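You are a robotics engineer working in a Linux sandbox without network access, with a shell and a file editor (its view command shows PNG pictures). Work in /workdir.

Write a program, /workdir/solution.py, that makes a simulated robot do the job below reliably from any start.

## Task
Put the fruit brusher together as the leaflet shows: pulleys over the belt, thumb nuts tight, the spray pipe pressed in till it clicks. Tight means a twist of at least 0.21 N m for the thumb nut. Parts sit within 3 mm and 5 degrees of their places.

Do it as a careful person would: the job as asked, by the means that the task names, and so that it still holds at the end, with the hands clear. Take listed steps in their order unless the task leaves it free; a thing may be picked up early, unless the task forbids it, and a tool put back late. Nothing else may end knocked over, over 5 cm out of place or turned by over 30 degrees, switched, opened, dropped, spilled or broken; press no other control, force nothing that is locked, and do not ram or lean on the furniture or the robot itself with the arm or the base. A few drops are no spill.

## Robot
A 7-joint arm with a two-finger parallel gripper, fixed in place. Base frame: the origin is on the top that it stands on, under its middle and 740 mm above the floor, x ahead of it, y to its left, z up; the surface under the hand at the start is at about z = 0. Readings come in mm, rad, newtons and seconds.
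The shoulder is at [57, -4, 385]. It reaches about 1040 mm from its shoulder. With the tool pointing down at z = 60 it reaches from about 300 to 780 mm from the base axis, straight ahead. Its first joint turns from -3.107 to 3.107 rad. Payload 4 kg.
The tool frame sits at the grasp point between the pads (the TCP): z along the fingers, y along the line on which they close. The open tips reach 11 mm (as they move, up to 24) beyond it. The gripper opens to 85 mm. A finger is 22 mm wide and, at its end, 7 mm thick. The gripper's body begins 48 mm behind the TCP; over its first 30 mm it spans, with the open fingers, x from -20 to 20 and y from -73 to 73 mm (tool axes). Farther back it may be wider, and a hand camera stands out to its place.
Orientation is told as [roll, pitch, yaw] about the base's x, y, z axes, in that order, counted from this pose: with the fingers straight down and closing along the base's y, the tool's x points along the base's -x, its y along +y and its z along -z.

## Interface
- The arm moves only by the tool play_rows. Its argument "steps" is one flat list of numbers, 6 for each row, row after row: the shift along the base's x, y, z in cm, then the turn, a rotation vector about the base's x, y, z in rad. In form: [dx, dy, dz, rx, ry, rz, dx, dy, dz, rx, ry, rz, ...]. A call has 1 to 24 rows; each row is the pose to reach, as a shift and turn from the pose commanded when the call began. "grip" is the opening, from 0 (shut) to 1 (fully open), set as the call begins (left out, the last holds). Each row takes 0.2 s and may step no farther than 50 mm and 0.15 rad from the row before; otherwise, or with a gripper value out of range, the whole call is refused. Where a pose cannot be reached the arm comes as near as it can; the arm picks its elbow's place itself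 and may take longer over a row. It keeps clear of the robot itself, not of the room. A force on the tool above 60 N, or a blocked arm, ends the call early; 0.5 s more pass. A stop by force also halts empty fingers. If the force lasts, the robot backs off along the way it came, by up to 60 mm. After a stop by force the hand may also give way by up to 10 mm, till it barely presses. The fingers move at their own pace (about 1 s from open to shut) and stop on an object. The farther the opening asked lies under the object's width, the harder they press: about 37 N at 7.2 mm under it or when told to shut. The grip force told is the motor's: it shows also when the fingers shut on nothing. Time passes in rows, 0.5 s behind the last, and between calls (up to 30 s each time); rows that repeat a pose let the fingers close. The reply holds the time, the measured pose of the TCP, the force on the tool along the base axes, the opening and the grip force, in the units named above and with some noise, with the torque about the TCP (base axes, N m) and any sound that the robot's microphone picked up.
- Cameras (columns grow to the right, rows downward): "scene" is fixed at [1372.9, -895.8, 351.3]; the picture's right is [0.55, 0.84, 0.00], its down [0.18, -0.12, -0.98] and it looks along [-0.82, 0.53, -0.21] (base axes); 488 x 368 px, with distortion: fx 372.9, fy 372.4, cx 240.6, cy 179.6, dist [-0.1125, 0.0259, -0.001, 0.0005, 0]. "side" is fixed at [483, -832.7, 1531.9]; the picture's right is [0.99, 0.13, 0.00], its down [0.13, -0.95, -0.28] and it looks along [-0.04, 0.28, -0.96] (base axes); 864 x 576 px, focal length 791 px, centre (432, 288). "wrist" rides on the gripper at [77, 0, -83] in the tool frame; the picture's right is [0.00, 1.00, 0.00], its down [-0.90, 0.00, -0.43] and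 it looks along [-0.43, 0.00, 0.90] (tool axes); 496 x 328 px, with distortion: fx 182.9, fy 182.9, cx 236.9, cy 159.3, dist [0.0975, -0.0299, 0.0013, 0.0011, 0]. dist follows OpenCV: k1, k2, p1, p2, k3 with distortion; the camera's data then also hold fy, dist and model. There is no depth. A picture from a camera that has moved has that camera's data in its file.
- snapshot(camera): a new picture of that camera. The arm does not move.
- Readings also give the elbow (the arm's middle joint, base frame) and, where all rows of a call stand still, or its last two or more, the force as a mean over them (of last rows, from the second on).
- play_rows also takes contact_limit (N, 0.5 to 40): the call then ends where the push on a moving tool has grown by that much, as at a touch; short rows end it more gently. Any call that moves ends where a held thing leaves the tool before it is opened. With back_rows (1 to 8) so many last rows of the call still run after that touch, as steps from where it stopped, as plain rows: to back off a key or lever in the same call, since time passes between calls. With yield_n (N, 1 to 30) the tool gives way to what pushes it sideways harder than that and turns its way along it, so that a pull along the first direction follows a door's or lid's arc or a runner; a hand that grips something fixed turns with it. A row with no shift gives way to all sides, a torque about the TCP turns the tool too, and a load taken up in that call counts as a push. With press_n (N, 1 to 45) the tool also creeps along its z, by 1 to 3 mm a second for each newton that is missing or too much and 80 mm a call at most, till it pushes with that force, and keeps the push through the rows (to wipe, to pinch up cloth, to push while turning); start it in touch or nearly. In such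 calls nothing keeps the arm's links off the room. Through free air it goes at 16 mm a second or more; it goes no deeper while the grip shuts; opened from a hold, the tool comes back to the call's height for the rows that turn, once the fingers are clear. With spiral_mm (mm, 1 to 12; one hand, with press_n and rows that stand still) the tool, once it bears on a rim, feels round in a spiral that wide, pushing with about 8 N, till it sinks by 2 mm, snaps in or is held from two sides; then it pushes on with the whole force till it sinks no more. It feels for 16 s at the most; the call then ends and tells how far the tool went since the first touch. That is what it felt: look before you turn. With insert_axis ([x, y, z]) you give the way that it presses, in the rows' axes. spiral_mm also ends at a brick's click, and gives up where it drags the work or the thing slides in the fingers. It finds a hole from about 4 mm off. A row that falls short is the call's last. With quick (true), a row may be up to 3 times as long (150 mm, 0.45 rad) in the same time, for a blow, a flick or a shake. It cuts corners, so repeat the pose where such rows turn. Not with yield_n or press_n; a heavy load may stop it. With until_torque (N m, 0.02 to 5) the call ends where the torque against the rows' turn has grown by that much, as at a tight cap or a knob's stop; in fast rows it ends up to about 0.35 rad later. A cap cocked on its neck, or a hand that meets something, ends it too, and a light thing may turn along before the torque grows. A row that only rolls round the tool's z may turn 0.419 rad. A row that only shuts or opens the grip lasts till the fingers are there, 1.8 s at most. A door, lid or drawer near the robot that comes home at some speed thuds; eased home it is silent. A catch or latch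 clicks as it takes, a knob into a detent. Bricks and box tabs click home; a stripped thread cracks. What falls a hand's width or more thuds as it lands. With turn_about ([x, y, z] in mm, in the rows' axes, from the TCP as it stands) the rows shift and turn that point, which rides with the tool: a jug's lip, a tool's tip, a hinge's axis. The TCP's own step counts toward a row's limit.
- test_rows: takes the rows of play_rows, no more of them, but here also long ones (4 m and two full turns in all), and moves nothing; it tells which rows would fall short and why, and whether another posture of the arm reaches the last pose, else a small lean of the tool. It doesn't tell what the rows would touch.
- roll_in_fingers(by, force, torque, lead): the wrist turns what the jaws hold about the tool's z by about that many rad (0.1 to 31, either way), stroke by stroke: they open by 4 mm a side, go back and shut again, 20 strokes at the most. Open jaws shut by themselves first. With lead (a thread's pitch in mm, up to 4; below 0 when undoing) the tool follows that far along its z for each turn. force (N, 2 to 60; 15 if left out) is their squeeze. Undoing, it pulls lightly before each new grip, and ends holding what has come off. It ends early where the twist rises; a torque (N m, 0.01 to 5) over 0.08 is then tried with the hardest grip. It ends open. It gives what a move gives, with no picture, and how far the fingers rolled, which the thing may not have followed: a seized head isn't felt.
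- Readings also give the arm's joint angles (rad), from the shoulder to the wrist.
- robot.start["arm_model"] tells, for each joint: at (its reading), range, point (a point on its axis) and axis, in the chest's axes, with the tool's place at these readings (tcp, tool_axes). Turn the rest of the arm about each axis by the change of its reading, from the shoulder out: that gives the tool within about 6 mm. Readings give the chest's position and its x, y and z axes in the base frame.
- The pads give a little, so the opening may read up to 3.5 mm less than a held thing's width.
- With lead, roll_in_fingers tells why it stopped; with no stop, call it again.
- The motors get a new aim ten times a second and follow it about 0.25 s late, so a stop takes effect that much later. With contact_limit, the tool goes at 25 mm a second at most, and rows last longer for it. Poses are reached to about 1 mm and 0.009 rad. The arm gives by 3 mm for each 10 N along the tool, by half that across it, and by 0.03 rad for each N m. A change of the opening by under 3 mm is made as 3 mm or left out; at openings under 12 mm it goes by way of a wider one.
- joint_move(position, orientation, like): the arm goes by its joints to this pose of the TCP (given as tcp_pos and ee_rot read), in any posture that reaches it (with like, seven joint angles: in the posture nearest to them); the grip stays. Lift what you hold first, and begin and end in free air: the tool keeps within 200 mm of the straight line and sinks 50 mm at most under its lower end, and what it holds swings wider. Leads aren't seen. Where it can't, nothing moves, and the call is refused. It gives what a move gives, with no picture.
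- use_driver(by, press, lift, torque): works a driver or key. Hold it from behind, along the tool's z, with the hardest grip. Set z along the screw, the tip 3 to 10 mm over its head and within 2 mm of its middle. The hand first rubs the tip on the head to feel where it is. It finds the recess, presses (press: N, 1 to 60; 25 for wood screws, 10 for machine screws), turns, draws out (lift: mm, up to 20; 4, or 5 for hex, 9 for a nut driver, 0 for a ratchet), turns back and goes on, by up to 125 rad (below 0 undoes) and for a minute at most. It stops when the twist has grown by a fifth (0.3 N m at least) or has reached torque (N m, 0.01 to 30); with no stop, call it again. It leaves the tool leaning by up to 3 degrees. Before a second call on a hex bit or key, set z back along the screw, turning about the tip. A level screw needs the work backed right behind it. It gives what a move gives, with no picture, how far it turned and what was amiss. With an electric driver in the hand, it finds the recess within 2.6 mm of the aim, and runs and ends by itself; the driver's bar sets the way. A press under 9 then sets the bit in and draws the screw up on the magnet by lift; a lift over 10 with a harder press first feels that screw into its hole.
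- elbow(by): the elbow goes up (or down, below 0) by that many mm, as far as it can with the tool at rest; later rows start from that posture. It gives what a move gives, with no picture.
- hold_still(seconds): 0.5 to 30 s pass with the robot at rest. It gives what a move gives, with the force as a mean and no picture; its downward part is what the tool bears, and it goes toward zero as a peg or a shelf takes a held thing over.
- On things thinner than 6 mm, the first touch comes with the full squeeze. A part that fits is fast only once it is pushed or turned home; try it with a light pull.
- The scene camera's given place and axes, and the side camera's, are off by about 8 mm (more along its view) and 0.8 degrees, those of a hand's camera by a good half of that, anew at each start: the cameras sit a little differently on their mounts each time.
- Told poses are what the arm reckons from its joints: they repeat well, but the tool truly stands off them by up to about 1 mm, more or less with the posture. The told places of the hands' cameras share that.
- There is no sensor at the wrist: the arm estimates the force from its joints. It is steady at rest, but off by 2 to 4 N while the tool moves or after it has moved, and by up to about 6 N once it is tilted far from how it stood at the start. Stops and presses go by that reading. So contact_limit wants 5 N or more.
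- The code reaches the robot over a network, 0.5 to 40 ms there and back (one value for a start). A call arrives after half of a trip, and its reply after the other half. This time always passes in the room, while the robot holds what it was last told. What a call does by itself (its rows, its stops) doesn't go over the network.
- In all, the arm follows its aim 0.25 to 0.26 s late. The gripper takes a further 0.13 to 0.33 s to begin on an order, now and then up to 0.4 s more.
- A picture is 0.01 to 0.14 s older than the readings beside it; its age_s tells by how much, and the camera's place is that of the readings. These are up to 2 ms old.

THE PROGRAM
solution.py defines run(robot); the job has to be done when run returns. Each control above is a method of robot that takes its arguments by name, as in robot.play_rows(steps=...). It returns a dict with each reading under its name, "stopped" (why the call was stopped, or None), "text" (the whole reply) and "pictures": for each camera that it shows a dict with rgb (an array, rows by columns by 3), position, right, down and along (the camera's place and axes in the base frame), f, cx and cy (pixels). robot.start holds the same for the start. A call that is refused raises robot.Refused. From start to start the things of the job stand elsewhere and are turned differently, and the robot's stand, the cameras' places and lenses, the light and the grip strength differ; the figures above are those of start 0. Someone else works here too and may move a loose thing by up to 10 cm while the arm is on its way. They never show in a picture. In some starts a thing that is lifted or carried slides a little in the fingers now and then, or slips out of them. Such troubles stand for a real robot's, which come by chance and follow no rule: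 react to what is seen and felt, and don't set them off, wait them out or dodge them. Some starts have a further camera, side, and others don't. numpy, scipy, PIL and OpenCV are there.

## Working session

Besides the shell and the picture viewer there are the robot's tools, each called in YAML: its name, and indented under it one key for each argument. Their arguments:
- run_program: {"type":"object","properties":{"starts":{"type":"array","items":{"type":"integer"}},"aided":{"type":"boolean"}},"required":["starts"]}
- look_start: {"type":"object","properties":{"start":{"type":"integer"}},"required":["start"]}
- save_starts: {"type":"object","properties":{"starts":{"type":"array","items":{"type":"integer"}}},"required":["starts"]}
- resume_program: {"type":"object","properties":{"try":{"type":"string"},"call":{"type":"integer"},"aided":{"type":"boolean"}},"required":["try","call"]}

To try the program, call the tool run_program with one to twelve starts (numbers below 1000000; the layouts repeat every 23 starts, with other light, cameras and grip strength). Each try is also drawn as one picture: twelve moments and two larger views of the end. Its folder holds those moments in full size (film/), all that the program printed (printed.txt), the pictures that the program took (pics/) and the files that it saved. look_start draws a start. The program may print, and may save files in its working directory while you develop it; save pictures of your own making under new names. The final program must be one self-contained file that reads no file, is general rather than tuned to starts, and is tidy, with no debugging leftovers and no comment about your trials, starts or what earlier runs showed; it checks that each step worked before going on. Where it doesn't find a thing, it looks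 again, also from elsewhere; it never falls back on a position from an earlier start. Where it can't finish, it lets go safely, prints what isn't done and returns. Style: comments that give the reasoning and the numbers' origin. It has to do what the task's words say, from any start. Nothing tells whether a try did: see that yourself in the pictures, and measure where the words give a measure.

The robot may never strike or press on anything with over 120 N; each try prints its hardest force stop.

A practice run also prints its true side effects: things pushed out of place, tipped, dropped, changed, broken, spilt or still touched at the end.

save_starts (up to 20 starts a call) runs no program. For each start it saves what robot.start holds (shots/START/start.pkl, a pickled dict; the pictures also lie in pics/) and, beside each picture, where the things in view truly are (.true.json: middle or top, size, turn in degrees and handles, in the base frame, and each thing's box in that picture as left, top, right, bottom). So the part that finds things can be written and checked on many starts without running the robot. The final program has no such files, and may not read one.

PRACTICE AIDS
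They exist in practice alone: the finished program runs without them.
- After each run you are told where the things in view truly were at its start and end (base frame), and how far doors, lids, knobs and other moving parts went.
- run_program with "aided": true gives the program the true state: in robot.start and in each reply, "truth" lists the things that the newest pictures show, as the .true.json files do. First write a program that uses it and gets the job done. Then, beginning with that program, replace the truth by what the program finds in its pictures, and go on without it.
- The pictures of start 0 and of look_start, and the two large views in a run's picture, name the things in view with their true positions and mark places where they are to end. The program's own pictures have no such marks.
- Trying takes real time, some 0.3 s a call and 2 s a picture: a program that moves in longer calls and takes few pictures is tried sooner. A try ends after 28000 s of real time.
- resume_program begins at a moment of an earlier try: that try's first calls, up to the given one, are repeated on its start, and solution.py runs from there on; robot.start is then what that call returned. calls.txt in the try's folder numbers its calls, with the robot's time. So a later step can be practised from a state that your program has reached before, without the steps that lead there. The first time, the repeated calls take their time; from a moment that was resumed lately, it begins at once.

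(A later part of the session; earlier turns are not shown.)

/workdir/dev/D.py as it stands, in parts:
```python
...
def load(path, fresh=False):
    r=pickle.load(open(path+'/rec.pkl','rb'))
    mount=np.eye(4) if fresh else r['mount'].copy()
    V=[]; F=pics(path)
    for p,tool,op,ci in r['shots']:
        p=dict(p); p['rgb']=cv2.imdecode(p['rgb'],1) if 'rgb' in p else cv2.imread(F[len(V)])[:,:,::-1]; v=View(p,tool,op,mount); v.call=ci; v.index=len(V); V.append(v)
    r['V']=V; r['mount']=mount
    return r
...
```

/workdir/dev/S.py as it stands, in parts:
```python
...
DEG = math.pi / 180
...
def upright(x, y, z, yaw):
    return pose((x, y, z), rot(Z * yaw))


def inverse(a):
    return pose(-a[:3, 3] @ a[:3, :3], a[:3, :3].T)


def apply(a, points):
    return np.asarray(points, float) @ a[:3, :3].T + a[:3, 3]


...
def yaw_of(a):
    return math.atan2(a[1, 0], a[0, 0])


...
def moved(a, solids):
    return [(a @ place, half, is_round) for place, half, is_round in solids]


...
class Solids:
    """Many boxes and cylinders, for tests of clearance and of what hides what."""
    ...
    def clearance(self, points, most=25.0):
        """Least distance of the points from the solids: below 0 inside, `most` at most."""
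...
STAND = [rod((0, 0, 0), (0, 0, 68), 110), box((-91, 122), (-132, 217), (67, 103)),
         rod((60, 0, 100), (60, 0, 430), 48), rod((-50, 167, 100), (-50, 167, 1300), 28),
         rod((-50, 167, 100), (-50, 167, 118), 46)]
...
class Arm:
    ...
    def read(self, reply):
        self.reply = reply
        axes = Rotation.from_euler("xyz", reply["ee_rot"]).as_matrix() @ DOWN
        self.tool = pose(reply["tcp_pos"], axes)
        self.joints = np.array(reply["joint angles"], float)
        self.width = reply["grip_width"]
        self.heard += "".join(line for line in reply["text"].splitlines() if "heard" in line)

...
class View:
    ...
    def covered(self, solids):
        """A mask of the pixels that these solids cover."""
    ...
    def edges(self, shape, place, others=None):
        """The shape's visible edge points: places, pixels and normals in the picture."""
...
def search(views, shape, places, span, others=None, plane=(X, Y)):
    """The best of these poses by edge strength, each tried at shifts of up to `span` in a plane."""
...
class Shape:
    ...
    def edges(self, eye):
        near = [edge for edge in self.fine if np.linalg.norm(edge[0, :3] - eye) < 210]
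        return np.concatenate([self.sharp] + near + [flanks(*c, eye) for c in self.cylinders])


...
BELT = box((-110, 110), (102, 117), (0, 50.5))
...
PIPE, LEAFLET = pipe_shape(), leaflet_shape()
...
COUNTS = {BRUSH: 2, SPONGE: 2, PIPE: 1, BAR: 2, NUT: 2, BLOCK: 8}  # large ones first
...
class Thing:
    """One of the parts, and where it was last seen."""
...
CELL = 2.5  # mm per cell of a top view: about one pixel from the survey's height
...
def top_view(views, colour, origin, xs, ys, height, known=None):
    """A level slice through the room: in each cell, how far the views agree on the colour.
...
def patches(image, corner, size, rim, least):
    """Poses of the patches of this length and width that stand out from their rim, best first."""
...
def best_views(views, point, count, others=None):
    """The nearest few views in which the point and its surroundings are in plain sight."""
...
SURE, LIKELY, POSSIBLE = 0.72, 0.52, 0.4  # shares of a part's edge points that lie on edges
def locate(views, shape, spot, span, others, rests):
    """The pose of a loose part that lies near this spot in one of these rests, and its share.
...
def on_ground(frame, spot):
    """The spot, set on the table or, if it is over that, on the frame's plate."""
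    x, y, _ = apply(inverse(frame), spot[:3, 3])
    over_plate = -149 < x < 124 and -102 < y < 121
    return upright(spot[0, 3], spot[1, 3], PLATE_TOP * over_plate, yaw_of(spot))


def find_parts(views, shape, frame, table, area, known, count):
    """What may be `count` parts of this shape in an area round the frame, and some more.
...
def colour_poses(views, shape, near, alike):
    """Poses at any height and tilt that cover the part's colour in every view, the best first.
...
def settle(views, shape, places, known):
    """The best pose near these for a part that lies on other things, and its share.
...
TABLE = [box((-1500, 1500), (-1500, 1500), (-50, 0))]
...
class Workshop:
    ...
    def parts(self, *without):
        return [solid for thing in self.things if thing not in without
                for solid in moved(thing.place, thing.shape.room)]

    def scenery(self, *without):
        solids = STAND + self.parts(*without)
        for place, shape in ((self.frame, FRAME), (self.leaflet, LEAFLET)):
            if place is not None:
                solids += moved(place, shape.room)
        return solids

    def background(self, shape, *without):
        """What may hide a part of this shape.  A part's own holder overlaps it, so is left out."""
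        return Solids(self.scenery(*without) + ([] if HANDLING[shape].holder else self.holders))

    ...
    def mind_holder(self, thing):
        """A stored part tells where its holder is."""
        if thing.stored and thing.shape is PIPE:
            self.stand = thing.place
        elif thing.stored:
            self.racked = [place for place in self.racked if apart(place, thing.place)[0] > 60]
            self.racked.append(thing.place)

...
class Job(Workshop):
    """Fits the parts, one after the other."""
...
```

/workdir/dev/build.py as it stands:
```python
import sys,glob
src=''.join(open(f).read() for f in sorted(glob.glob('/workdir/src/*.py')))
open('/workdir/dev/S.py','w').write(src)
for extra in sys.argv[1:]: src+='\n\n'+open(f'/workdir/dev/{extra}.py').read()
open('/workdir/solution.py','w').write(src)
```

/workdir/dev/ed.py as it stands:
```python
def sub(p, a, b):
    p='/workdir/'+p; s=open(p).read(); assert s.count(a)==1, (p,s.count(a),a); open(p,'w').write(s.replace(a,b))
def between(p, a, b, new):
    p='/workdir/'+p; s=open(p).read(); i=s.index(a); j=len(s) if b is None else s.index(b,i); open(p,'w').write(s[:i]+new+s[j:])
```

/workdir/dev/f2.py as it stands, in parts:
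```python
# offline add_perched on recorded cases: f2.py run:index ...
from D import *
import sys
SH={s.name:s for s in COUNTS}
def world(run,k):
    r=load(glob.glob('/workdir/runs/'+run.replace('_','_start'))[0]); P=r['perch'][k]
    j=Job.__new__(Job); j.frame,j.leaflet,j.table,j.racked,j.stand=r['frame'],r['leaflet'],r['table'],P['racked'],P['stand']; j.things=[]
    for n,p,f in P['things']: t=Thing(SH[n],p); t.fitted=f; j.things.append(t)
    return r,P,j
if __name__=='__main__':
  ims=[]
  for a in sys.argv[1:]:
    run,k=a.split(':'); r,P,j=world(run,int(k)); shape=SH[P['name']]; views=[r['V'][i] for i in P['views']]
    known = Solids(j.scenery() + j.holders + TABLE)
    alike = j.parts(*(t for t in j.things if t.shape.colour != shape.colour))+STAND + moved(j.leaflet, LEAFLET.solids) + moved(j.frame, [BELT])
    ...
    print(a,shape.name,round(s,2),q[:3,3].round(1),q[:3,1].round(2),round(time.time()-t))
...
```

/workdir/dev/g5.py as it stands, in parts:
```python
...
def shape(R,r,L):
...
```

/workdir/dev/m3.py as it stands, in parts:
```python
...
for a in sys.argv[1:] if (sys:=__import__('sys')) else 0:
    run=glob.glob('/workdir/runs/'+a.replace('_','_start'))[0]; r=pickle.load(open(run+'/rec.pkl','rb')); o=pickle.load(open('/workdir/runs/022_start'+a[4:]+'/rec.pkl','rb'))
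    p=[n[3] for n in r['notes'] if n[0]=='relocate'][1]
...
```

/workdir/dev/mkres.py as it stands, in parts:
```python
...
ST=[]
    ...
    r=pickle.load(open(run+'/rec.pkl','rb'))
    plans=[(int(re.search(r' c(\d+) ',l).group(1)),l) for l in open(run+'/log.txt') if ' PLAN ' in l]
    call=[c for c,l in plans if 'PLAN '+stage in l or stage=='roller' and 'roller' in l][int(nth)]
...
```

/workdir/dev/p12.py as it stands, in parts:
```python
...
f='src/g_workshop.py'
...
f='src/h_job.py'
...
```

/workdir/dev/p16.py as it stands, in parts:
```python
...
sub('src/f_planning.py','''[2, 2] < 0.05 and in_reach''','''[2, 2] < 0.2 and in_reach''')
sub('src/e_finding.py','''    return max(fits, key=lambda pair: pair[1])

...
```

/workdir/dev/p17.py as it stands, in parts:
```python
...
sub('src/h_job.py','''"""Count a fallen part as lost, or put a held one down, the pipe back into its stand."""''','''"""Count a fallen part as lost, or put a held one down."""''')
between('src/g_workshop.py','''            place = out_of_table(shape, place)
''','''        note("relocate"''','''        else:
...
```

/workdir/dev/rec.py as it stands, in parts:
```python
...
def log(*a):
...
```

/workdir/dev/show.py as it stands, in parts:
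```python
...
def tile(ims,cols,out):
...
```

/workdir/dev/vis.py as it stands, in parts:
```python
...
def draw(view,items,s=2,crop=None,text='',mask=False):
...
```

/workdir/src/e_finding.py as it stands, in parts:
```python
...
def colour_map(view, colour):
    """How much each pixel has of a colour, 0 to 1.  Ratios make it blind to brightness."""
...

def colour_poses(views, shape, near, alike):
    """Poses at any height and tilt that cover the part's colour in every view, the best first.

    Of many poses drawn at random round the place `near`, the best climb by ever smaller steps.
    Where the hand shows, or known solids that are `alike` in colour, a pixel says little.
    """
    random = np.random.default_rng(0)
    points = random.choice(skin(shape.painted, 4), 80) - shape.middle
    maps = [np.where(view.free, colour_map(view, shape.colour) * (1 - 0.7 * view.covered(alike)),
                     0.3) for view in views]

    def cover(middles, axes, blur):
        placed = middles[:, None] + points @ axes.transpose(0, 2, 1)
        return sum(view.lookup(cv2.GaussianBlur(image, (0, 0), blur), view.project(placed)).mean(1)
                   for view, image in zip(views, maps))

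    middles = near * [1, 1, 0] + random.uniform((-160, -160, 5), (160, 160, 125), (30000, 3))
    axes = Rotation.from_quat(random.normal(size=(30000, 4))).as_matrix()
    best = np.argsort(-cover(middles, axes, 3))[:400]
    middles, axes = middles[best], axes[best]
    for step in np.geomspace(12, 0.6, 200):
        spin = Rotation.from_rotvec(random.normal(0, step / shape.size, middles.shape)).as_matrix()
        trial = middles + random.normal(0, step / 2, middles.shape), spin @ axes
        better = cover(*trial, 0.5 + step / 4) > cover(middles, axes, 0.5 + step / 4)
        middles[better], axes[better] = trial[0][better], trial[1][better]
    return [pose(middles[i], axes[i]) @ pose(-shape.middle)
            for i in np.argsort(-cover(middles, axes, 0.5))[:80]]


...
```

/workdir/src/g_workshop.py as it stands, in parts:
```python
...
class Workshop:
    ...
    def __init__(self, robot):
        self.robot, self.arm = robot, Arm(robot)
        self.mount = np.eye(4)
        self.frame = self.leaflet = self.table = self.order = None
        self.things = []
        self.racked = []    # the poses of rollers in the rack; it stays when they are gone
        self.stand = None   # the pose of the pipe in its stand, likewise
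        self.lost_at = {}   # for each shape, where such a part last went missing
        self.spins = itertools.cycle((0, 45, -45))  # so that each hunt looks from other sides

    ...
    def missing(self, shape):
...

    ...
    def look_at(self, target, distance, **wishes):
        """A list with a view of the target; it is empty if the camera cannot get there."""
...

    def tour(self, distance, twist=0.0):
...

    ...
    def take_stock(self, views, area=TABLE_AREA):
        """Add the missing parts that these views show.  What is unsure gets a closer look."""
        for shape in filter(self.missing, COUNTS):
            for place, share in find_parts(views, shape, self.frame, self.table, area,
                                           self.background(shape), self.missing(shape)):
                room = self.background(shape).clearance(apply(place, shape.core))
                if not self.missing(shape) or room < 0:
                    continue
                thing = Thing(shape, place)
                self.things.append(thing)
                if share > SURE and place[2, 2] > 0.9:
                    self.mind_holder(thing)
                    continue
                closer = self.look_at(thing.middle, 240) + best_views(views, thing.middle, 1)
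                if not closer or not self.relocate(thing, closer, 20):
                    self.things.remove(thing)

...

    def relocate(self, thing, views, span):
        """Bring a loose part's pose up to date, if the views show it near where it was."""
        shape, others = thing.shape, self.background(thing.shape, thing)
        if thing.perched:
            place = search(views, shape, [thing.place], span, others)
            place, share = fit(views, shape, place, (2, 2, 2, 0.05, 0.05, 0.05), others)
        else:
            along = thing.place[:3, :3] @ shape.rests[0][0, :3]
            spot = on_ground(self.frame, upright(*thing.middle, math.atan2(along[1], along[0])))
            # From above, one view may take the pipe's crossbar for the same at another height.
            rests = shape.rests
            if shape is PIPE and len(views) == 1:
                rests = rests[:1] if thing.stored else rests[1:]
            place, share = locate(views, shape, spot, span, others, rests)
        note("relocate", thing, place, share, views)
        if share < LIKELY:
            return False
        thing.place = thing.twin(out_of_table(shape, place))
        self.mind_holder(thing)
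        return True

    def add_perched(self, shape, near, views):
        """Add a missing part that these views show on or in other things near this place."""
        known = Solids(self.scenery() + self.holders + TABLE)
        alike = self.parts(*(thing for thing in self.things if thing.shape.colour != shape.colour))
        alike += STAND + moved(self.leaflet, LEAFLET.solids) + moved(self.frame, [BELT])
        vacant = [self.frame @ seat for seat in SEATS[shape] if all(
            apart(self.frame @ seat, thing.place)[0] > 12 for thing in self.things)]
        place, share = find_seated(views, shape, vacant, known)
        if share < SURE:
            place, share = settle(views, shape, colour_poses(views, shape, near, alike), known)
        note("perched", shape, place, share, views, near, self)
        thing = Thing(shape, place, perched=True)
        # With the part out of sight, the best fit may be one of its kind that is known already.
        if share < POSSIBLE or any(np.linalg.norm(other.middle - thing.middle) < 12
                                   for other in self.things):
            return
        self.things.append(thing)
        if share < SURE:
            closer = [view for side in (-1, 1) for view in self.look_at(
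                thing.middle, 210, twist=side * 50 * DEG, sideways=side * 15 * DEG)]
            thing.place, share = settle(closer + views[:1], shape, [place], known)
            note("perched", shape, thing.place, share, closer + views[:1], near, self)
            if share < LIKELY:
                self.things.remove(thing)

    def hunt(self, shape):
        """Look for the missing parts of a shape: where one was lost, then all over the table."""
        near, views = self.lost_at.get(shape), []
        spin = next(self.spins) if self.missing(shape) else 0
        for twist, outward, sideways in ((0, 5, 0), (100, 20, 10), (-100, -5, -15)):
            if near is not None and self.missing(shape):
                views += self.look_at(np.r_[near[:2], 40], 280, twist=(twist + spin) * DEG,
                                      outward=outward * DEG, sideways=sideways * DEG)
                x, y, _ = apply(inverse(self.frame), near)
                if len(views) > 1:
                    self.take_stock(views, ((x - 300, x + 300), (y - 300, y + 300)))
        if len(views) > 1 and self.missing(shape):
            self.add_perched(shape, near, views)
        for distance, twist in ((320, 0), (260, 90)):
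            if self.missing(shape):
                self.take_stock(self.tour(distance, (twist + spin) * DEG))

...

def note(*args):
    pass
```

View /workdir/runs/039_start480/film.png

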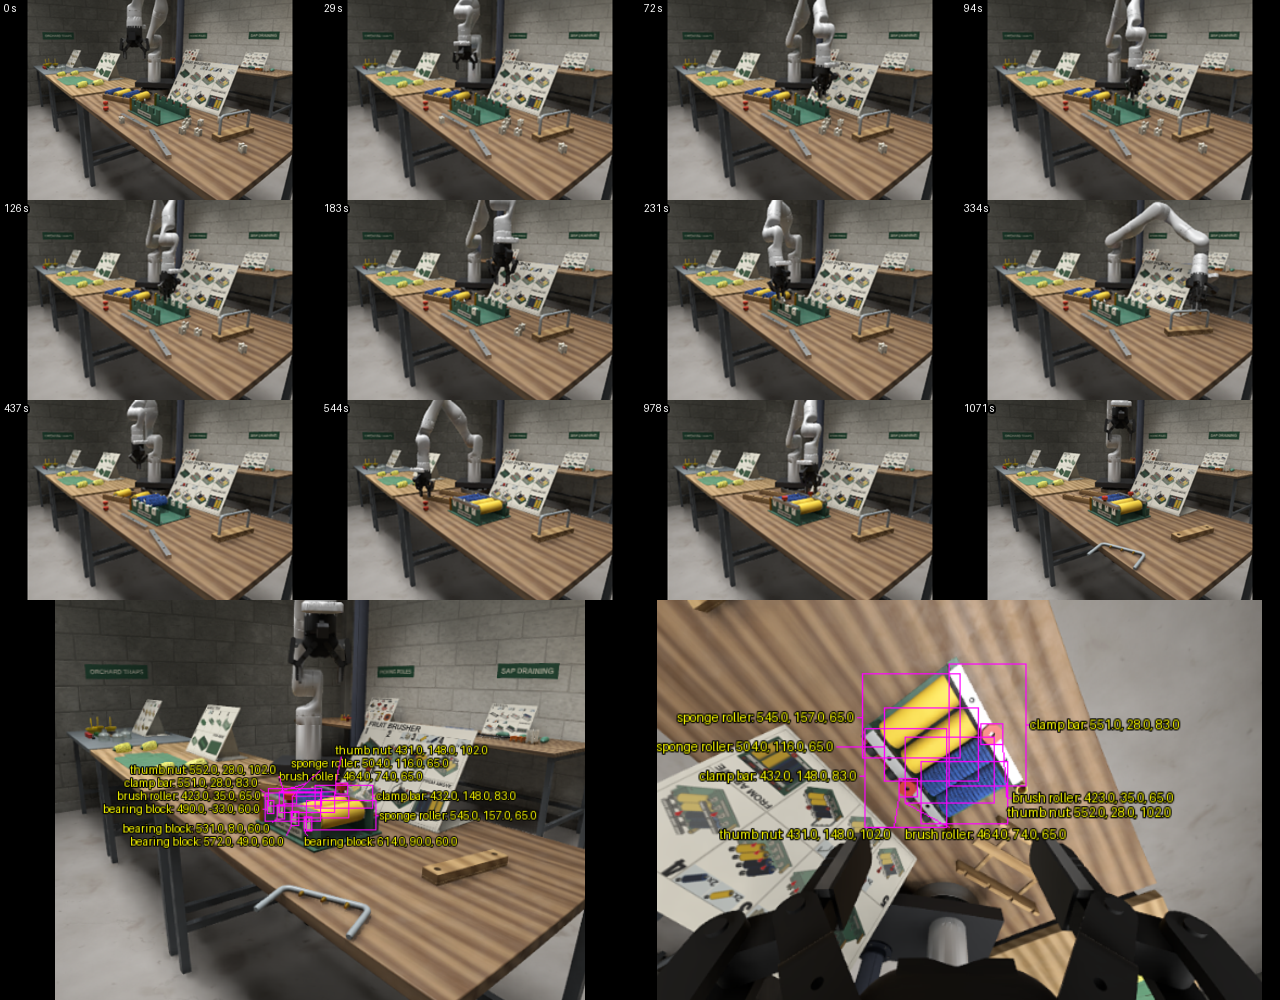

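View /workdir/runs/037_start472/film.png

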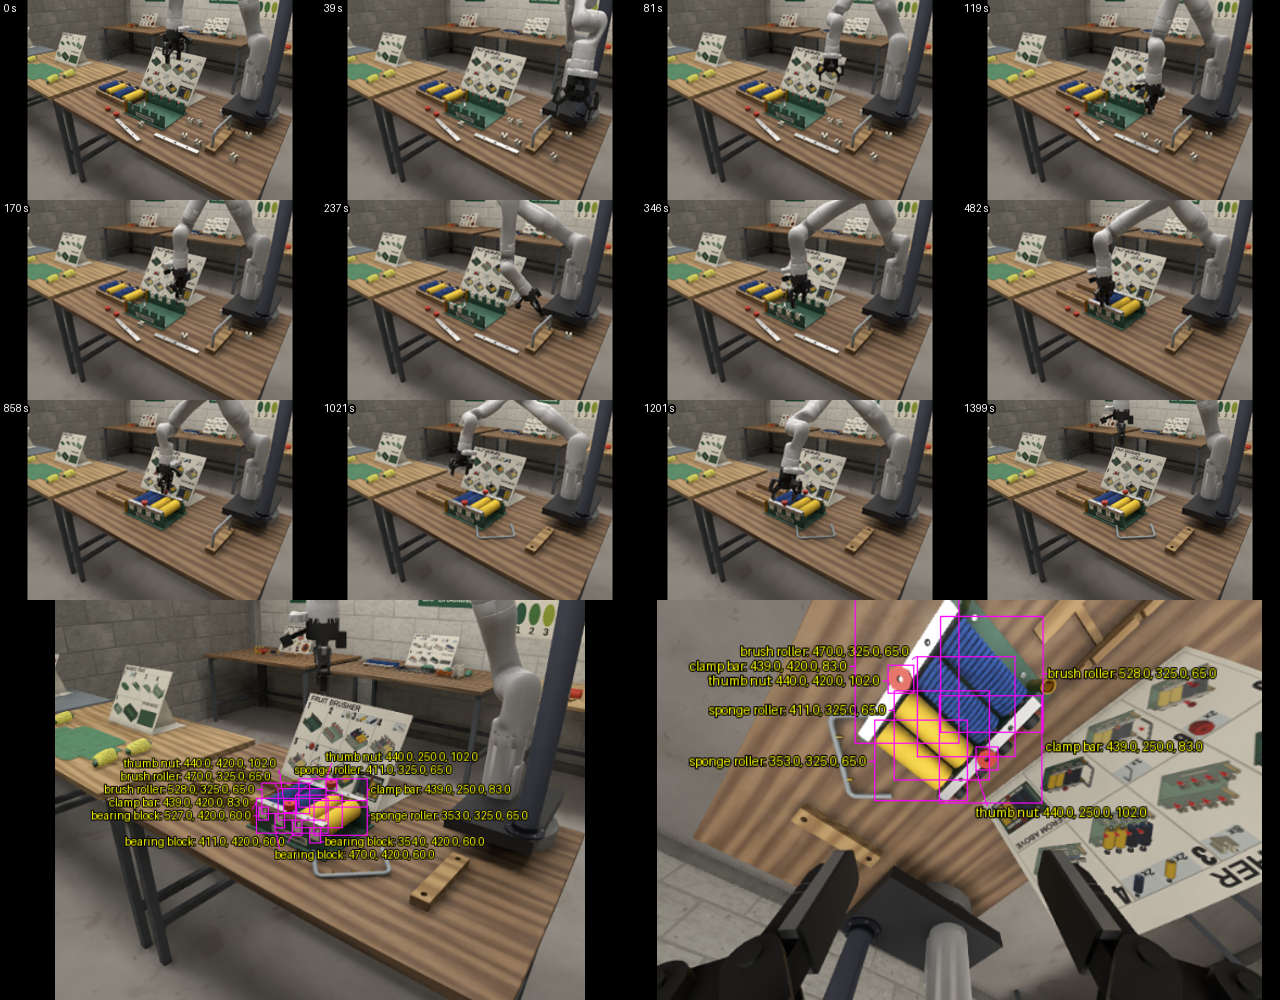

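```bash
cd /workdir/dev; cat D.py; cat g8.py; cat f5.py; ls ../runs/037_start472 ../runs/037_start472/pics | head -20
```

```text
from S import *
from vis import *
import glob, time, json
def pics(path): return [f for f in sorted(glob.glob(path+'/pics/*_wrist.png'),key=lambda f:int(f.split('/')[-1].split('_')[0]))[1:]]
def load(path, fresh=False):
    r=pickle.load(open(path+'/rec.pkl','rb'))
    mount=np.eye(4) if fresh else r['mount'].copy()
    V=[]; F=pics(path)
    for p,tool,op,ci in r['shots']:
        p=dict(p); p['rgb']=cv2.imdecode(p['rgb'],1) if 'rgb' in p else cv2.imread(F[len(V)])[:,:,::-1]; v=View(p,tool,op,mount); v.call=ci; v.index=len(V); V.append(v)
    r['V']=V; r['mount']=mount
    return r
SURV=sorted(glob.glob('/workdir/runs/01[34]_*'))
def lay_of(path): return int(path.split('start')[-1])%23
# g8.py run:view[:crop] ... ; shows the noted fits (any kind) over the views
from D import *
import sys
SH={s.name:s for s in list(COUNTS)+[FRAME]}; R={}; ims=[]
for a in sys.argv[1:]:
    f=a.split(':'); run=glob.glob('/workdir/runs/'+f[0].replace('_','_start'))[0]; i=int(f[1]); r=R.get(run) or R.setdefault(run,load(run))
    its=[(SH[n],p) for k,j,n,p,sh in r['notes'] if j==i and k in ('relocate','inspect','perched','held') and p is not None]
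    c=int(f[2]) if len(f)>2 else None
    ims.append(draw(r['V'][i],its,max(1,160//c) if c else 1,crop=c,text=a))
tile(ims,3 if len(ims)>4 else 2,'../v/a.png')
from f2 import *
from mock import Robot
import collections
np.set_printoptions(precision=1,suppress=True,linewidth=200)
run,k=sys.argv[1].split(':'); r,P,j=world(run,int(k)); shape=SH[P['name']]
r['start'].update({k:v for k,v in pickle.load(open(glob.glob('../runs/022_start'+run[4:]+'/rec.pkl')[0],'rb'))['start'].items()})
p=[n[3] for n in r['notes'] if n[0]=='perched' and n[1]==P['views'][0]][-1]
j.things=[t for t in j.things if t.shape is not shape]
p=out_of_table(shape,p); thing=Thing(shape,p,True); j.things.append(thing)
j.robot=Robot(r['start']); j.arm=Arm(j.robot); j.misses=[]; j.arm.go(raised(j.arm.aim,60)); j.rest()
pl=j.planner(thing); G=grasps(thing); T=[g for g in G if pl.can_take(g)]
c=[(round(pl.others.clearance(apply(g.tool,hand_points(round(g.width)))),1)) for g in G]
print(len(G),'closed clear',sum(x>=2 for x in c),sorted(c)[::-1][:30],'takeable',len(T),sorted({round(lean_of(g.tool)/DEG) for g in T}),'part room',pl.scenery.clearance(apply(p,shape.points)))
print(apply(p,[(0,-85,0),(0,85,0),(0,-85,-96),(0,85,-96)]))
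for g,x in zip(G,c):
    if x>0: print(x,round(lean_of(g.tool)/DEG),g.tool[:3,3],g.opening,g in T)
for g in T:
    path,lifted=pl.reach_for(g,j.arm.aim,j.arm.joints)
    goals=[(0,j.frame@SEATS[PIPE][0]@t) for t in thing.handling.twins]
    print('escape',g.escape,g.deep,bool(path),[(round((q@g.grip)[2,2],2),in_reach(q@g.grip),round(wrist_span(q@g.grip)),pl.can_put(g,q)) for _,q in goals], g.slant/DEG)
    goals=j.resting_goals(g,g.resting(),50); best=pl.best_goals(g,goals,3); print(len(goals),len(best),[bool(pl.carry(g,g.lift[-1],lifted,goal,PEEK)) for _,goal in best if path])
../runs/037_start472:
calls.txt
film
film.png
log.txt
pics
printed.txt
rec.pkl
solution.py

../runs/037_start472/pics:
385_wrist.json
385_wrist.png
389_wrist.json
389_wrist.png
400_wrist.json
400_wrist.png
402_wrist.json
402_wrist.png
404_wrist.json
```

```bash
cd /workdir/dev; cat f2.py | head -30; cat > n1.py <<'EOF'
from D import *
import sys
np.set_printoptions(precision=1,suppress=True,linewidth=200)
SH={s.name:s for s in COUNTS}
def pics2(path): return sorted(glob.glob(path+'/pics/*_wrist.png'),key=lambda f:int(f.split('/')[-1].split('_')[0]))
run=glob.glob('/workdir/runs/'+sys.argv[1].replace('_','_start'))[0]
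r=pickle.load(open(run+'/rec.pkl','rb')); print(len(r['shots']),len(pics2(run)))
r=load(run); V=r['V']
tile([draw(v,[],1,text=str(v.index)) for v in V[1:4]+V[6:9]],3,'../v/a.png')
EOF
python n1.py 037_472
```

```text
# offline add_perched on recorded cases: f2.py run:index ...
from D import *
import sys
SH={s.name:s for s in COUNTS}
def world(run,k):
    r=load(glob.glob('/workdir/runs/'+run.replace('_','_start'))[0]); P=r['perch'][k]
    j=Job.__new__(Job); j.frame,j.leaflet,j.table,j.racked,j.stand=r['frame'],r['leaflet'],r['table'],P['racked'],P['stand']; j.things=[]
    for n,p,f in P['things']: t=Thing(SH[n],p); t.fitted=f; j.things.append(t)
    return r,P,j
if __name__=='__main__':
  ims=[]
  for a in sys.argv[1:]:
    run,k=a.split(':'); r,P,j=world(run,int(k)); shape=SH[P['name']]; views=[r['V'][i] for i in P['views']]
    known = Solids(j.scenery() + j.holders + TABLE)
    alike = j.parts(*(t for t in j.things if t.shape.colour != shape.colour))+STAND + moved(j.leaflet, LEAFLET.solids) + moved(j.frame, [BELT])
    t=time.time(); C=colour_poses(views,shape,P['near'],alike); p,s=settle(views,shape,C,known); q=inverse(j.frame)@p
    print(a,shape.name,round(s,2),q[:3,3].round(1),q[:3,1].round(2),round(time.time()-t))
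    ims+=[draw(v,[(shape,p)],2,crop=90) for v in views]
  tile(ims,3,'../v/a.png')
140 141
```

View /workdir/v/a.png

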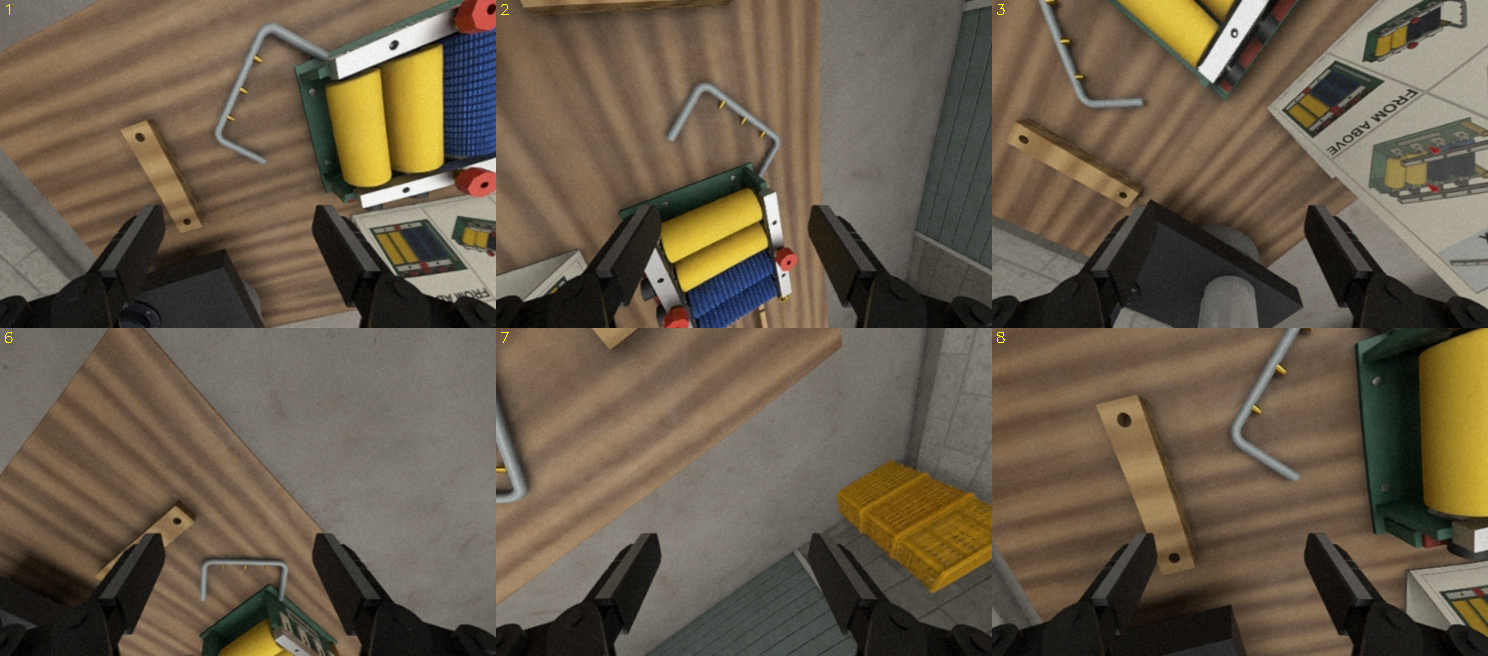

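```bash
cd /workdir/dev; cat > n2.py <<'EOF'
from D import *
import sys
np.set_printoptions(precision=1,suppress=True,linewidth=200)
SH={s.name:s for s in COUNTS}
def world(a):
    run=glob.glob('/workdir/runs/'+a.replace('_','_start'))[0]; r=load(run); o=pickle.load(open('/workdir/runs/022_start'+a[4:]+'/rec.pkl','rb'))
    j=Job.__new__(Job); j.frame,j.leaflet,j.table=o['frame'],o['leaflet'],o['table']; j.racked=[]; j.stand=None; j.things=[]
    for n,q in o['world']: j.mind_holder(Thing(SH[n],q))
    for n,q,f in o['things']:
        if n!=PIPE.name: t=Thing(SH[n],q); t.fitted=True; j.things.append(t)
    return r,j
if __name__=='__main__':
  ims=[]
  for a in sys.argv[1:]:
    r,j=world(a); V=r['V']; near=apply(j.frame,[float(x) for x in __import__('re').search(r'FORCED DROP \[([^\]]*)',open(glob.glob('/workdir/runs/'+a.replace('_','_start'))[0]+'/log.txt').read()).group(1).split()[:3]])
    x,y,_=apply(inverse(j.frame),near); views=V[1:4]
    for vs in (V[1:3],V[1:4]):
        F=find_parts(vs,PIPE,j.frame,j.table,((x-300,x+300),(y-300,y+300)),j.background(PIPE),1)
        for p,s in F: q=inverse(j.frame)@p; print(a,len(vs),round(s,2),q[:3,3],q[:3,2],round(j.background(PIPE).clearance(apply(p,PIPE.core)),1))
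    known = Solids(j.scenery() + j.holders + TABLE)
    alike = j.parts(*(t for t in j.things if t.shape.colour != PIPE.colour))+STAND + moved(j.leaflet, LEAFLET.solids) + moved(j.frame, [BELT])
    t=time.time(); C=colour_poses(views,PIPE,near,alike); p,s=settle(views,PIPE,C,known); q=inverse(j.frame)@p
    print(a,'perched',round(s,2),q[:3,3].round(1),q[:3,2].round(2),round(time.time()-t))
    ims+=[draw(v,[(PIPE,p)]+[(PIPE,f[0]) for f in F[:1]],1) for v in views]
  tile(ims,3,'../v/a.png')
EOF
python n2.py 037_472 038_469
```

```text
037_472 2 0.53 [ 14.8 178.7 100.1] [-0. -0.  1.] -4.9
037_472 2 0.53 [  90.2 -105.5    6. ] [-0.7 -0.7 -0. ] -4.6
037_472 2 0.53 [ 210.5 -108.6    6.3] [ 0.7 -0.7  0. ] -2.8
037_472 2 0.46 [ 47.6  69.9 106.4] [-0. -0.  1.] -4.8
037_472 2 0.45 [117.9 126.4 106.6] [-0. -0.  1.] 2.5
037_472 3 0.53 [  90.2 -105.5    6. ] [-0.7 -0.7 -0. ] -4.6
037_472 3 0.51 [ 210.9 -108.1    6.2] [ 0.7 -0.7  0. ] -2.7
037_472 3 0.47 [-25.9 169.7 100. ] [-0. -0.  1.] -6.6
037_472 3 0.45 [ 47.6  69.9 106.4] [-0. -0.  1.] -4.8
037_472 3 0.42 [ 85.8 154.5 100.1] [-0. -0.  1.] -8.2
037_472 3 0.41 [ 41.7 228.1 100.1] [-0. -0.  1.] -2.7
037_472 perched 0.23 [ 203.  -204.4   61.9] [-0.7 -0.7 -0.1] 8
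038_469 2 0.54 [-10.1 -50.8 106.4] [-0. -0.  1.] -20.9
038_469 2 0.53 [-69.6 -90.5  12.4] [-0. -1. -0.] -7.2
038_469 2 0.47 [  51.2 -118.1    6. ] [ 0.7 -0.7 -0. ] -4.9
038_469 3 0.53 [-69.6 -90.5  12.4] [-0. -1. -0.] -7.2
038_469 3 0.52 [ -7.6 -52.  106.4] [-0. -0.  1.] -17.9
038_469 perched 0.66 [  55.7 -224.9   85.8] [1. 0. 0.] 9
```

View /workdir/v/a.png

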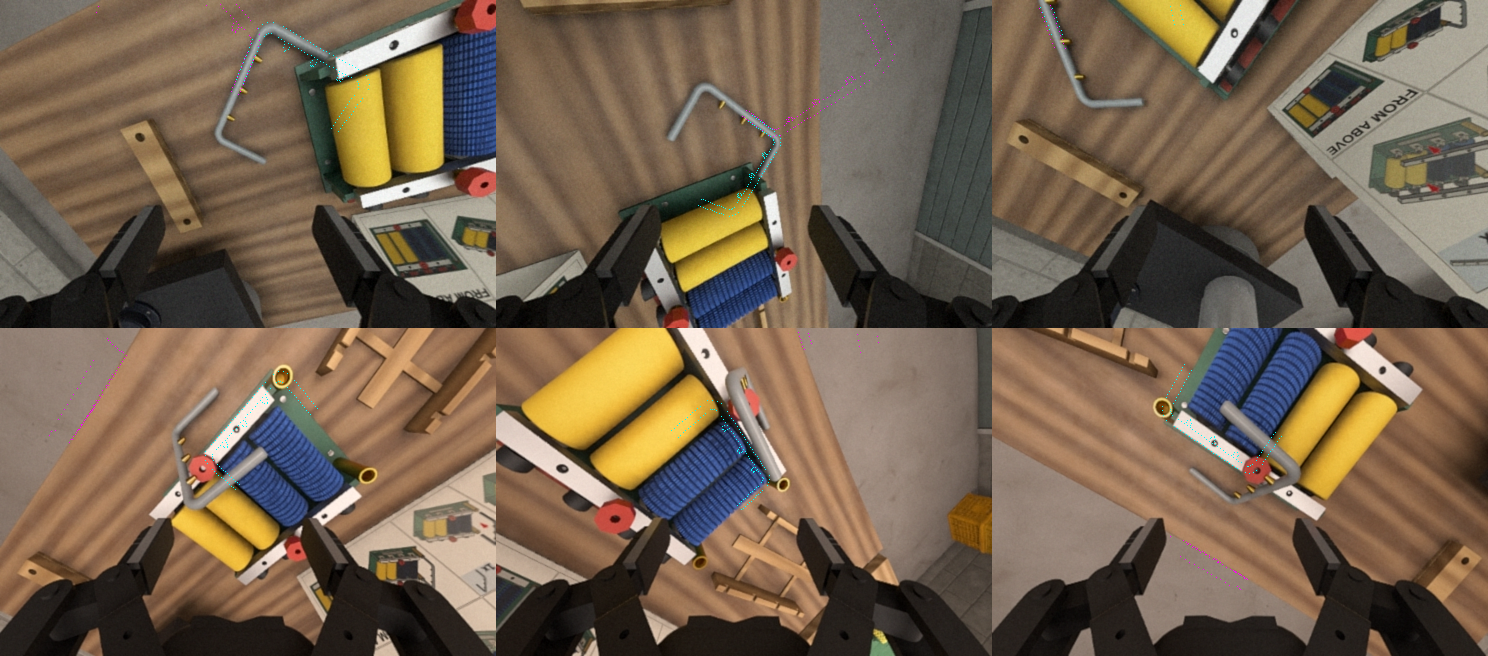

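```bash
cd /workdir/dev; cat > n3.py <<'EOF'
from n2 import *
r,j=world('037_472'); V=r['V']; views=V[1:4]; x,y=221,-74; area=((x-300,x+300),(y-300,y+300)); known=j.background(PIPE); shape=PIPE
image,corner=top_view(views,'pale',j.frame,*area,9.6,known); a=image.copy()
width = round((shape.patch[1] + 30) / CELL)
image = cv2.morphologyEx(image, cv2.MORPH_TOPHAT, np.ones((width, width)))
cv2.imwrite('../v/a.png',cv2.resize(np.hstack([a,image])*255,None,fx=2.5,fy=2.5))
for patch in itertools.islice(patches(image, corner, shape.patch, 8, 0.15),6):
    spot=on_ground(j.frame,patch); q=inverse(j.frame)@spot
    near = best_views(views, spot[:3, 3] + 9.6 * Z, 3, known)
    out=locate(near, shape, spot, 10, known, shape.rests[1:]) if near else None
    print(q[:3,3],yaw_of(q)/DEG,len(near),out and round(out[1],2),known.clearance(apply(spot, [(0, 0, 12)])))
EOF
python n3.py
```

```text
[ 206.  -111.5    0.1] 42.63159699588144 3 0.51 25.0
[ -4.  196.    0.1] 172.89470994287794 0 None -0.1932619561463338
[  -6.5 -136.5   -0.1] -2.2536536009358937e-05 0 None 25.0
[ 16.  -96.5   6.4] -2.2536536009358937e-05 1 0.32 6.503661687391487
[ 403.5 -266.5    0.3] -2.2536536009358937e-05 1 0.44 25.0
[  98.5 -114.     0. ] 137.36840087589084 1 0.38 13.259173111177622[ WARN:0@1.067] global loadsave.cpp:1063 imwrite_ Unsupported depth image for selected encoder is fallbacked to CV_8U.
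```

View /workdir/v/a.png

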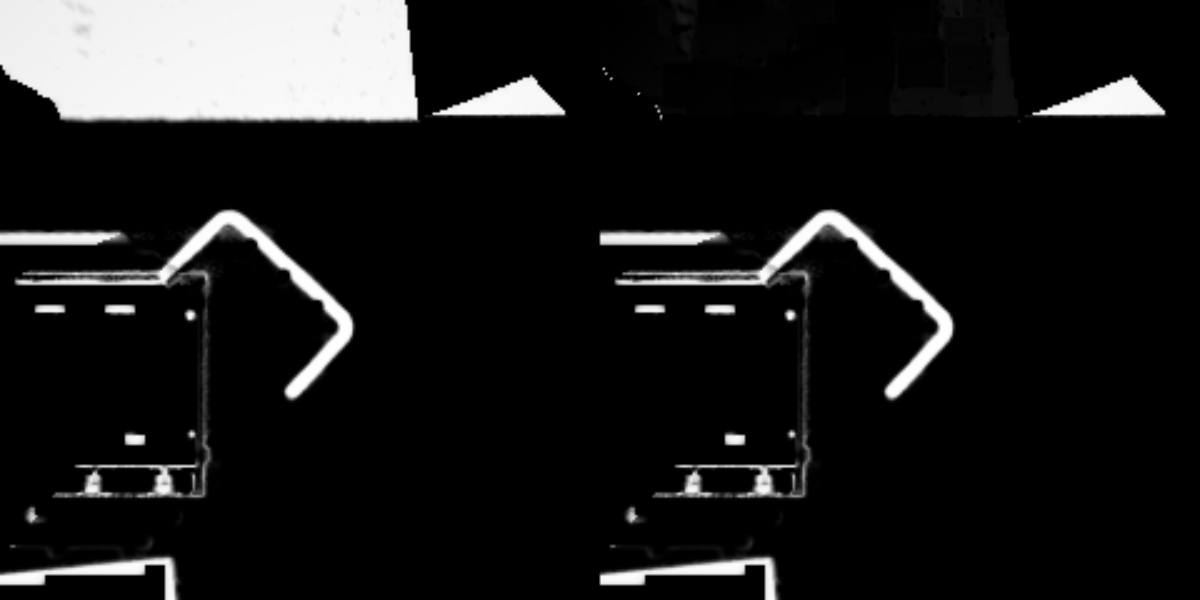

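```bash
cd /workdir/dev; cat > p19.py <<'EOF'
from ed import *
sub('src/e_finding.py','''def colour_poses(views, shape, near, alike):''','''def colour_poses(views, shape, near, alike, table):''')
sub('src/e_finding.py','''    Where the hand shows, or known solids that are `alike` in colour, a pixel says little.
''','''    Where the hand shows, the floor, or known solids that are `alike` in colour, a pixel says
    little.
''')
sub('src/e_finding.py','''    maps = [np.where(view.free, colour_map(view, shape.colour) * (1 - 0.7 * view.covered(alike)),
                     0.3) for view in views]
''','''    (x, y), (length, width), angle = cv2.minAreaRect(table)
    top = [(upright(x, y, 0, angle * DEG), np.array([length / 2, width / 2, 0]), False)]
    maps = []
    for view in views:
        telling = view.covered(top) > view.covered(alike)
        maps.append(np.where(view.free, colour_map(view, shape.colour) * (0.3 + 0.7 * telling), 0.3))
''')
sub('src/g_workshop.py','''            place, share = settle(views, shape, colour_poses(views, shape, near, alike), known)
''','''            guesses = colour_poses(views, shape, near, alike, self.table)
            place, share = settle(views, shape, guesses, known)
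''')
sub('dev/n2.py',"near,alike)","near,alike,j.table)")
sub('dev/f2.py',"P['near'],alike)","P['near'],alike,j.table)")
EOF
python p19.py; python build.py; python n2.py 037_472 038_469 | grep perched; grep -l "perched spray" ../runs/0[23]*/log.txt | xargs grep -m2 -h -H "perched spray" | cut -c1-150
```

```text
037_472 perched 0.57 [ 211.2 -108.     6.5] [ 0.7 -0.7 -0.1] 9
038_469 perched 0.8 [  24.2 -109.2   80.1] [ 1.  -0.1  0. ] 11
../runs/020_start302/log.txt:1269s c461 v106   perched spray pipe 0.7 [-244.3    2.3   40.7  104.8    0.3 -146. ]
../runs/020_start302/log.txt:1283s c465 v108   perched spray pipe 0.68 [-243.8    2.3   42.4  -98.7   -0.6  149.6]
../runs/020_start319/log.txt:1151s c433 v100   perched spray pipe 0.33 [ -49.4 -218.8   75.   -96.5  -54.5   92.3]
../runs/020_start319/log.txt:1225s c480 v119   perched spray pipe 0.28 [ 237.7 -231.8   83.    48.3   78.4   51.4]
../runs/027_start478/log.txt:915s c18 v4   perched spray pipe 0.55 [177.7 120.3   4.8  -6.7  96.7  10.2]
../runs/027_start478/log.txt:933s c22 v6   perched spray pipe 0.63 [178.2 119.8   5.   -7.8  97.2   8.7]
../runs/031_start469/log.txt:1002s c75 v24   perched spray pipe 0.31 [ -12.9 -249.8   86.8   64.2   79.6   54.7]
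../runs/032_start482/log.txt:925s c26 v7   perched spray pipe 0.61 [-113.6  -78.6   99.    -1.2   -2.6  179.1]
../runs/032_start482/log.txt:942s c30 v9   perched spray pipe 0.53 [-114.1  -54.8   96.4   -0.1   -5.6   -1.1]
../runs/033_start473/log.txt:886s c22 v5   perched spray pipe 0.59 [372.   87.3  31.9  28.8  71.3 -35.3]
../runs/033_start473/log.txt:901s c26 v7   perched spray pipe 0.62 [373.5  88.8  30.8  89.5 -32.1 111. ]
../runs/034_start460/log.txt:995s c20 v4   perched spray pipe 0.34 [ -28.2 -214.3   74.9  -98.    52.1  -94.5]
../runs/034_start460/log.txt:1051s c54 v20   perched spray pipe 0.49 [ 172.9 -204.3   58.7   42.4  -90.5  -21.2]
../runs/037_start472/log.txt:976s c33 v9   perched spray pipe 0.1 [ 378.8 -275.5   28.5   -1.5 -147.3  -18.1]
../runs/037_start472/log.txt:1068s c88 v35   perched spray pipe 0.06 [ 364.8 -321.9   39.   130.1  -78.2   24.4]
../runs/038_start469/log.txt:894s c20 v3   perched spray pipe 0.66 [  54.4 -226.7   82.1  -89.6   54.7  -88.5]
../runs/038_start469/log.txt:912s c24 v5   perched spray pipe 0.3 [  52.  -228.1   82.1  -89.8   54.4  -89.1]
```

View /workdir/v/a.png

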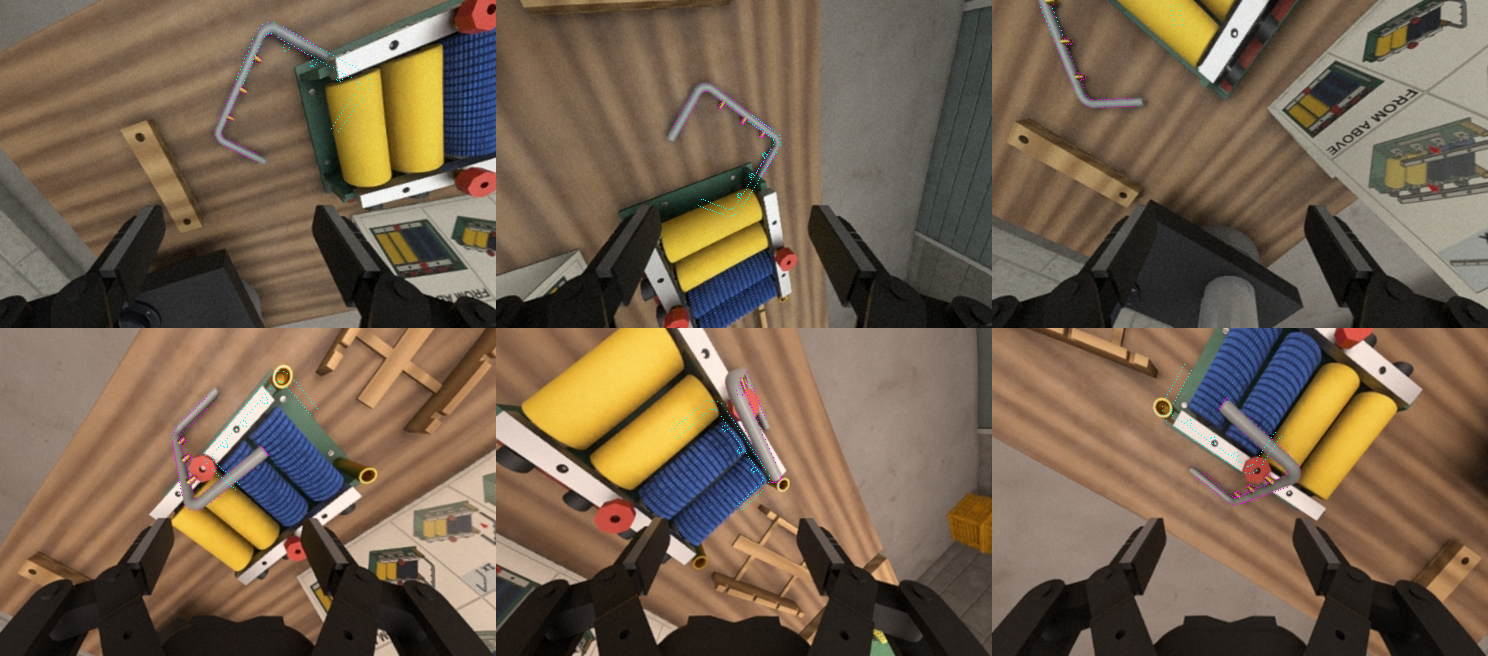

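```bash
cd /workdir/dev; cat > p20.py <<'EOF'
from ed import *
G='src/g_workshop.py'
sub(G,"""        self.lost_at = {}   # for each shape, where such a part last went missing
""","""        self.lost_at = {shape: [] for shape in COUNTS}  # where such parts went missing
""")
between(G,"    def hunt(self, shape):","def note(",'''    def hunt_near(self, shape, near, spin):
        """Look for a missing part round this place: on the table, then on other things."""
        x, y, _ = apply(inverse(self.frame), near)
        views = []
        for twist, outward, sideways in ((0, 5, 0), (100, 20, 10), (-100, -5, -15)):
            if self.missing(shape):
                views += self.look_at(np.r_[near[:2], 40], 280, twist=(twist + spin) * DEG,
                                      outward=outward * DEG, sideways=sideways * DEG)
                if len(views) > 1:
                    self.take_stock(views, ((x - 300, x + 300), (y - 300, y + 300)))
        if len(views) > 1 and self.missing(shape):
            self.add_perched(shape, near, views)

    def hunt(self, shape):
        """Look for the missing parts of a shape: where they were lost, then all over the table."""
        spin = next(self.spins) if self.missing(shape) else 0
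        # The last two places count, as what was lost last may have been a false find.
        for near in self.lost_at[shape][:-3:-1]:
            self.hunt_near(shape, near, spin)
        for distance, twist in ((320, 0), (260, 90)):
            if self.missing(shape):
                self.take_stock(self.tour(distance, (twist + spin) * DEG))

    def forget(self, thing):
        self.things.remove(thing)
        elsewhere = [near for near in self.lost_at[thing.shape]
                     if np.linalg.norm((near - thing.middle)[:2]) > 60]
        self.lost_at[thing.shape] = elsewhere + [thing.middle]


''')
sub(G,'''                if not closer or not self.relocate(thing, closer, 20):
''','''                # The table's rim alone can bear out half of the pipe's edges.
                least = 0.6 if shape is PIPE else LIKELY
                if not closer or not self.relocate(thing, closer, 20, least):
''')
sub(G,"def relocate(self, thing, views, span):","def relocate(self, thing, views, span, least=LIKELY):")
sub(G,"""        if share < LIKELY:
            return False
        thing.place = thing.twin""","""        if share < least:
            return False
        thing.place = thing.twin""")
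EOF
python p20.py; grep -h "reloc spray" ../runs/01[4-9]*/log.txt ../runs/02[0-2]*/log.txt | awk '$1+0<120{print $7}' | sort | tr '\n' ' '; python mkres.py 022_472:spray:0:0.3 022_469:spray:0:0.7 022_480:spray:0:0.8 022_473:spray:0:0.4 022_482:spray:0:0.2 022_460:spray:0:0.35 022_478:spray:0:0.6
```

```text
0.44 0.53 0.66 0.66 0.66 0.69 0.71 0.71 0.72 0.74 0.75 0.75 0.77 0.79 0.81 0.85 0.94 022_start472 335
022_start469 286
022_start480 341
022_start473 295
022_start482 290
022_start460 340
022_start478 288
```

resume_program:
  try: "022_start472"
  call: 335

```text
start 472: the program ran to its end; ended at 1555 s after 341 calls; force stops 0; side effects: brusher pipe on the floor; picture: runs/040_start472/film.png
truly, at the start (base frame, mm): bearing block middle [199.0, 425.0, 15.0], turned -153.0 degrees; bearing block middle [248.0, 295.0, 15.0], turned -175.0 degrees; bearing block middle [127.0, 433.0, 15.0], turned 0.0 degrees; bearing block middle [201.0, 286.0, 15.0], turned 143.0 degrees; bearing block middle [-31.0, 425.0, 15.0], turned 164.0 degrees; bearing block middle [152.0, 119.0, 15.0], turned 150.0 degrees; bearing block middle [417.0, 477.0, 15.0], turned 86.0 degrees; bearing block middle [-30.0, 240.0, 15.0], turned 18.0 degrees; brush roller middle [727.0, 284.0, 33.0], turned 178.0 degrees; brush roller middle [883.0, 278.0, 33.0], turned 178.0 degrees; sponge roller middle [650.0, 287.0, 33.0], turned 178.0 degrees; sponge roller middle [805.0, 281.0, 33.0], turned 178.0 degrees; clamp bar middle [446.0, 545.0, 8.0], turned 165.0 degrees; clamp bar middle [206.0, 488.0, 8.0], turned -177.0 degrees; thumb nut middle [676.0, 472.0, 12.0], turned 124.0 degrees; thumb nut middle [592.0, 481.0, 12.0], turned -67.0 degrees
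truly, at the end (base frame, mm): bearing block middle [527.0, 420.0, 60.0], turned 180.0 degrees; bearing block middle [411.0, 420.0, 60.0], turned 180.0 degrees; bearing block middle [470.0, 420.0, 60.0], turned 0.0 degrees; bearing block middle [353.0, 420.0, 60.0], turned 180.0 degrees; brush roller middle [470.0, 325.0, 65.0], turned -180.0 degrees; brush roller middle [528.0, 325.0, 65.0], turned 180.0 degrees; sponge roller middle [353.0, 325.0, 65.0], turned -180.0 degrees; sponge roller middle [411.0, 325.0, 65.0], turned 180.0 degrees; clamp bar middle [439.0, 420.0, 83.0], turned -180.0 degrees; clamp bar middle [439.0, 250.0, 83.0], turned -180.0 degrees; thumb nut middle [440.0, 250.0, 102.0], turned 85.0 degrees; thumb nut middle [440.0, 420.0, 102.0], turned -95.0 degrees; spray pipe middle [451.0, 252.0, -734.0], turned -120.0 degrees; leaflet middle [548.0, 34.0, 133.0], turned 174.0 degrees
Stopped: no spray pipe can be found and reached
Not fitted: spray pipe (1 of 1)
```

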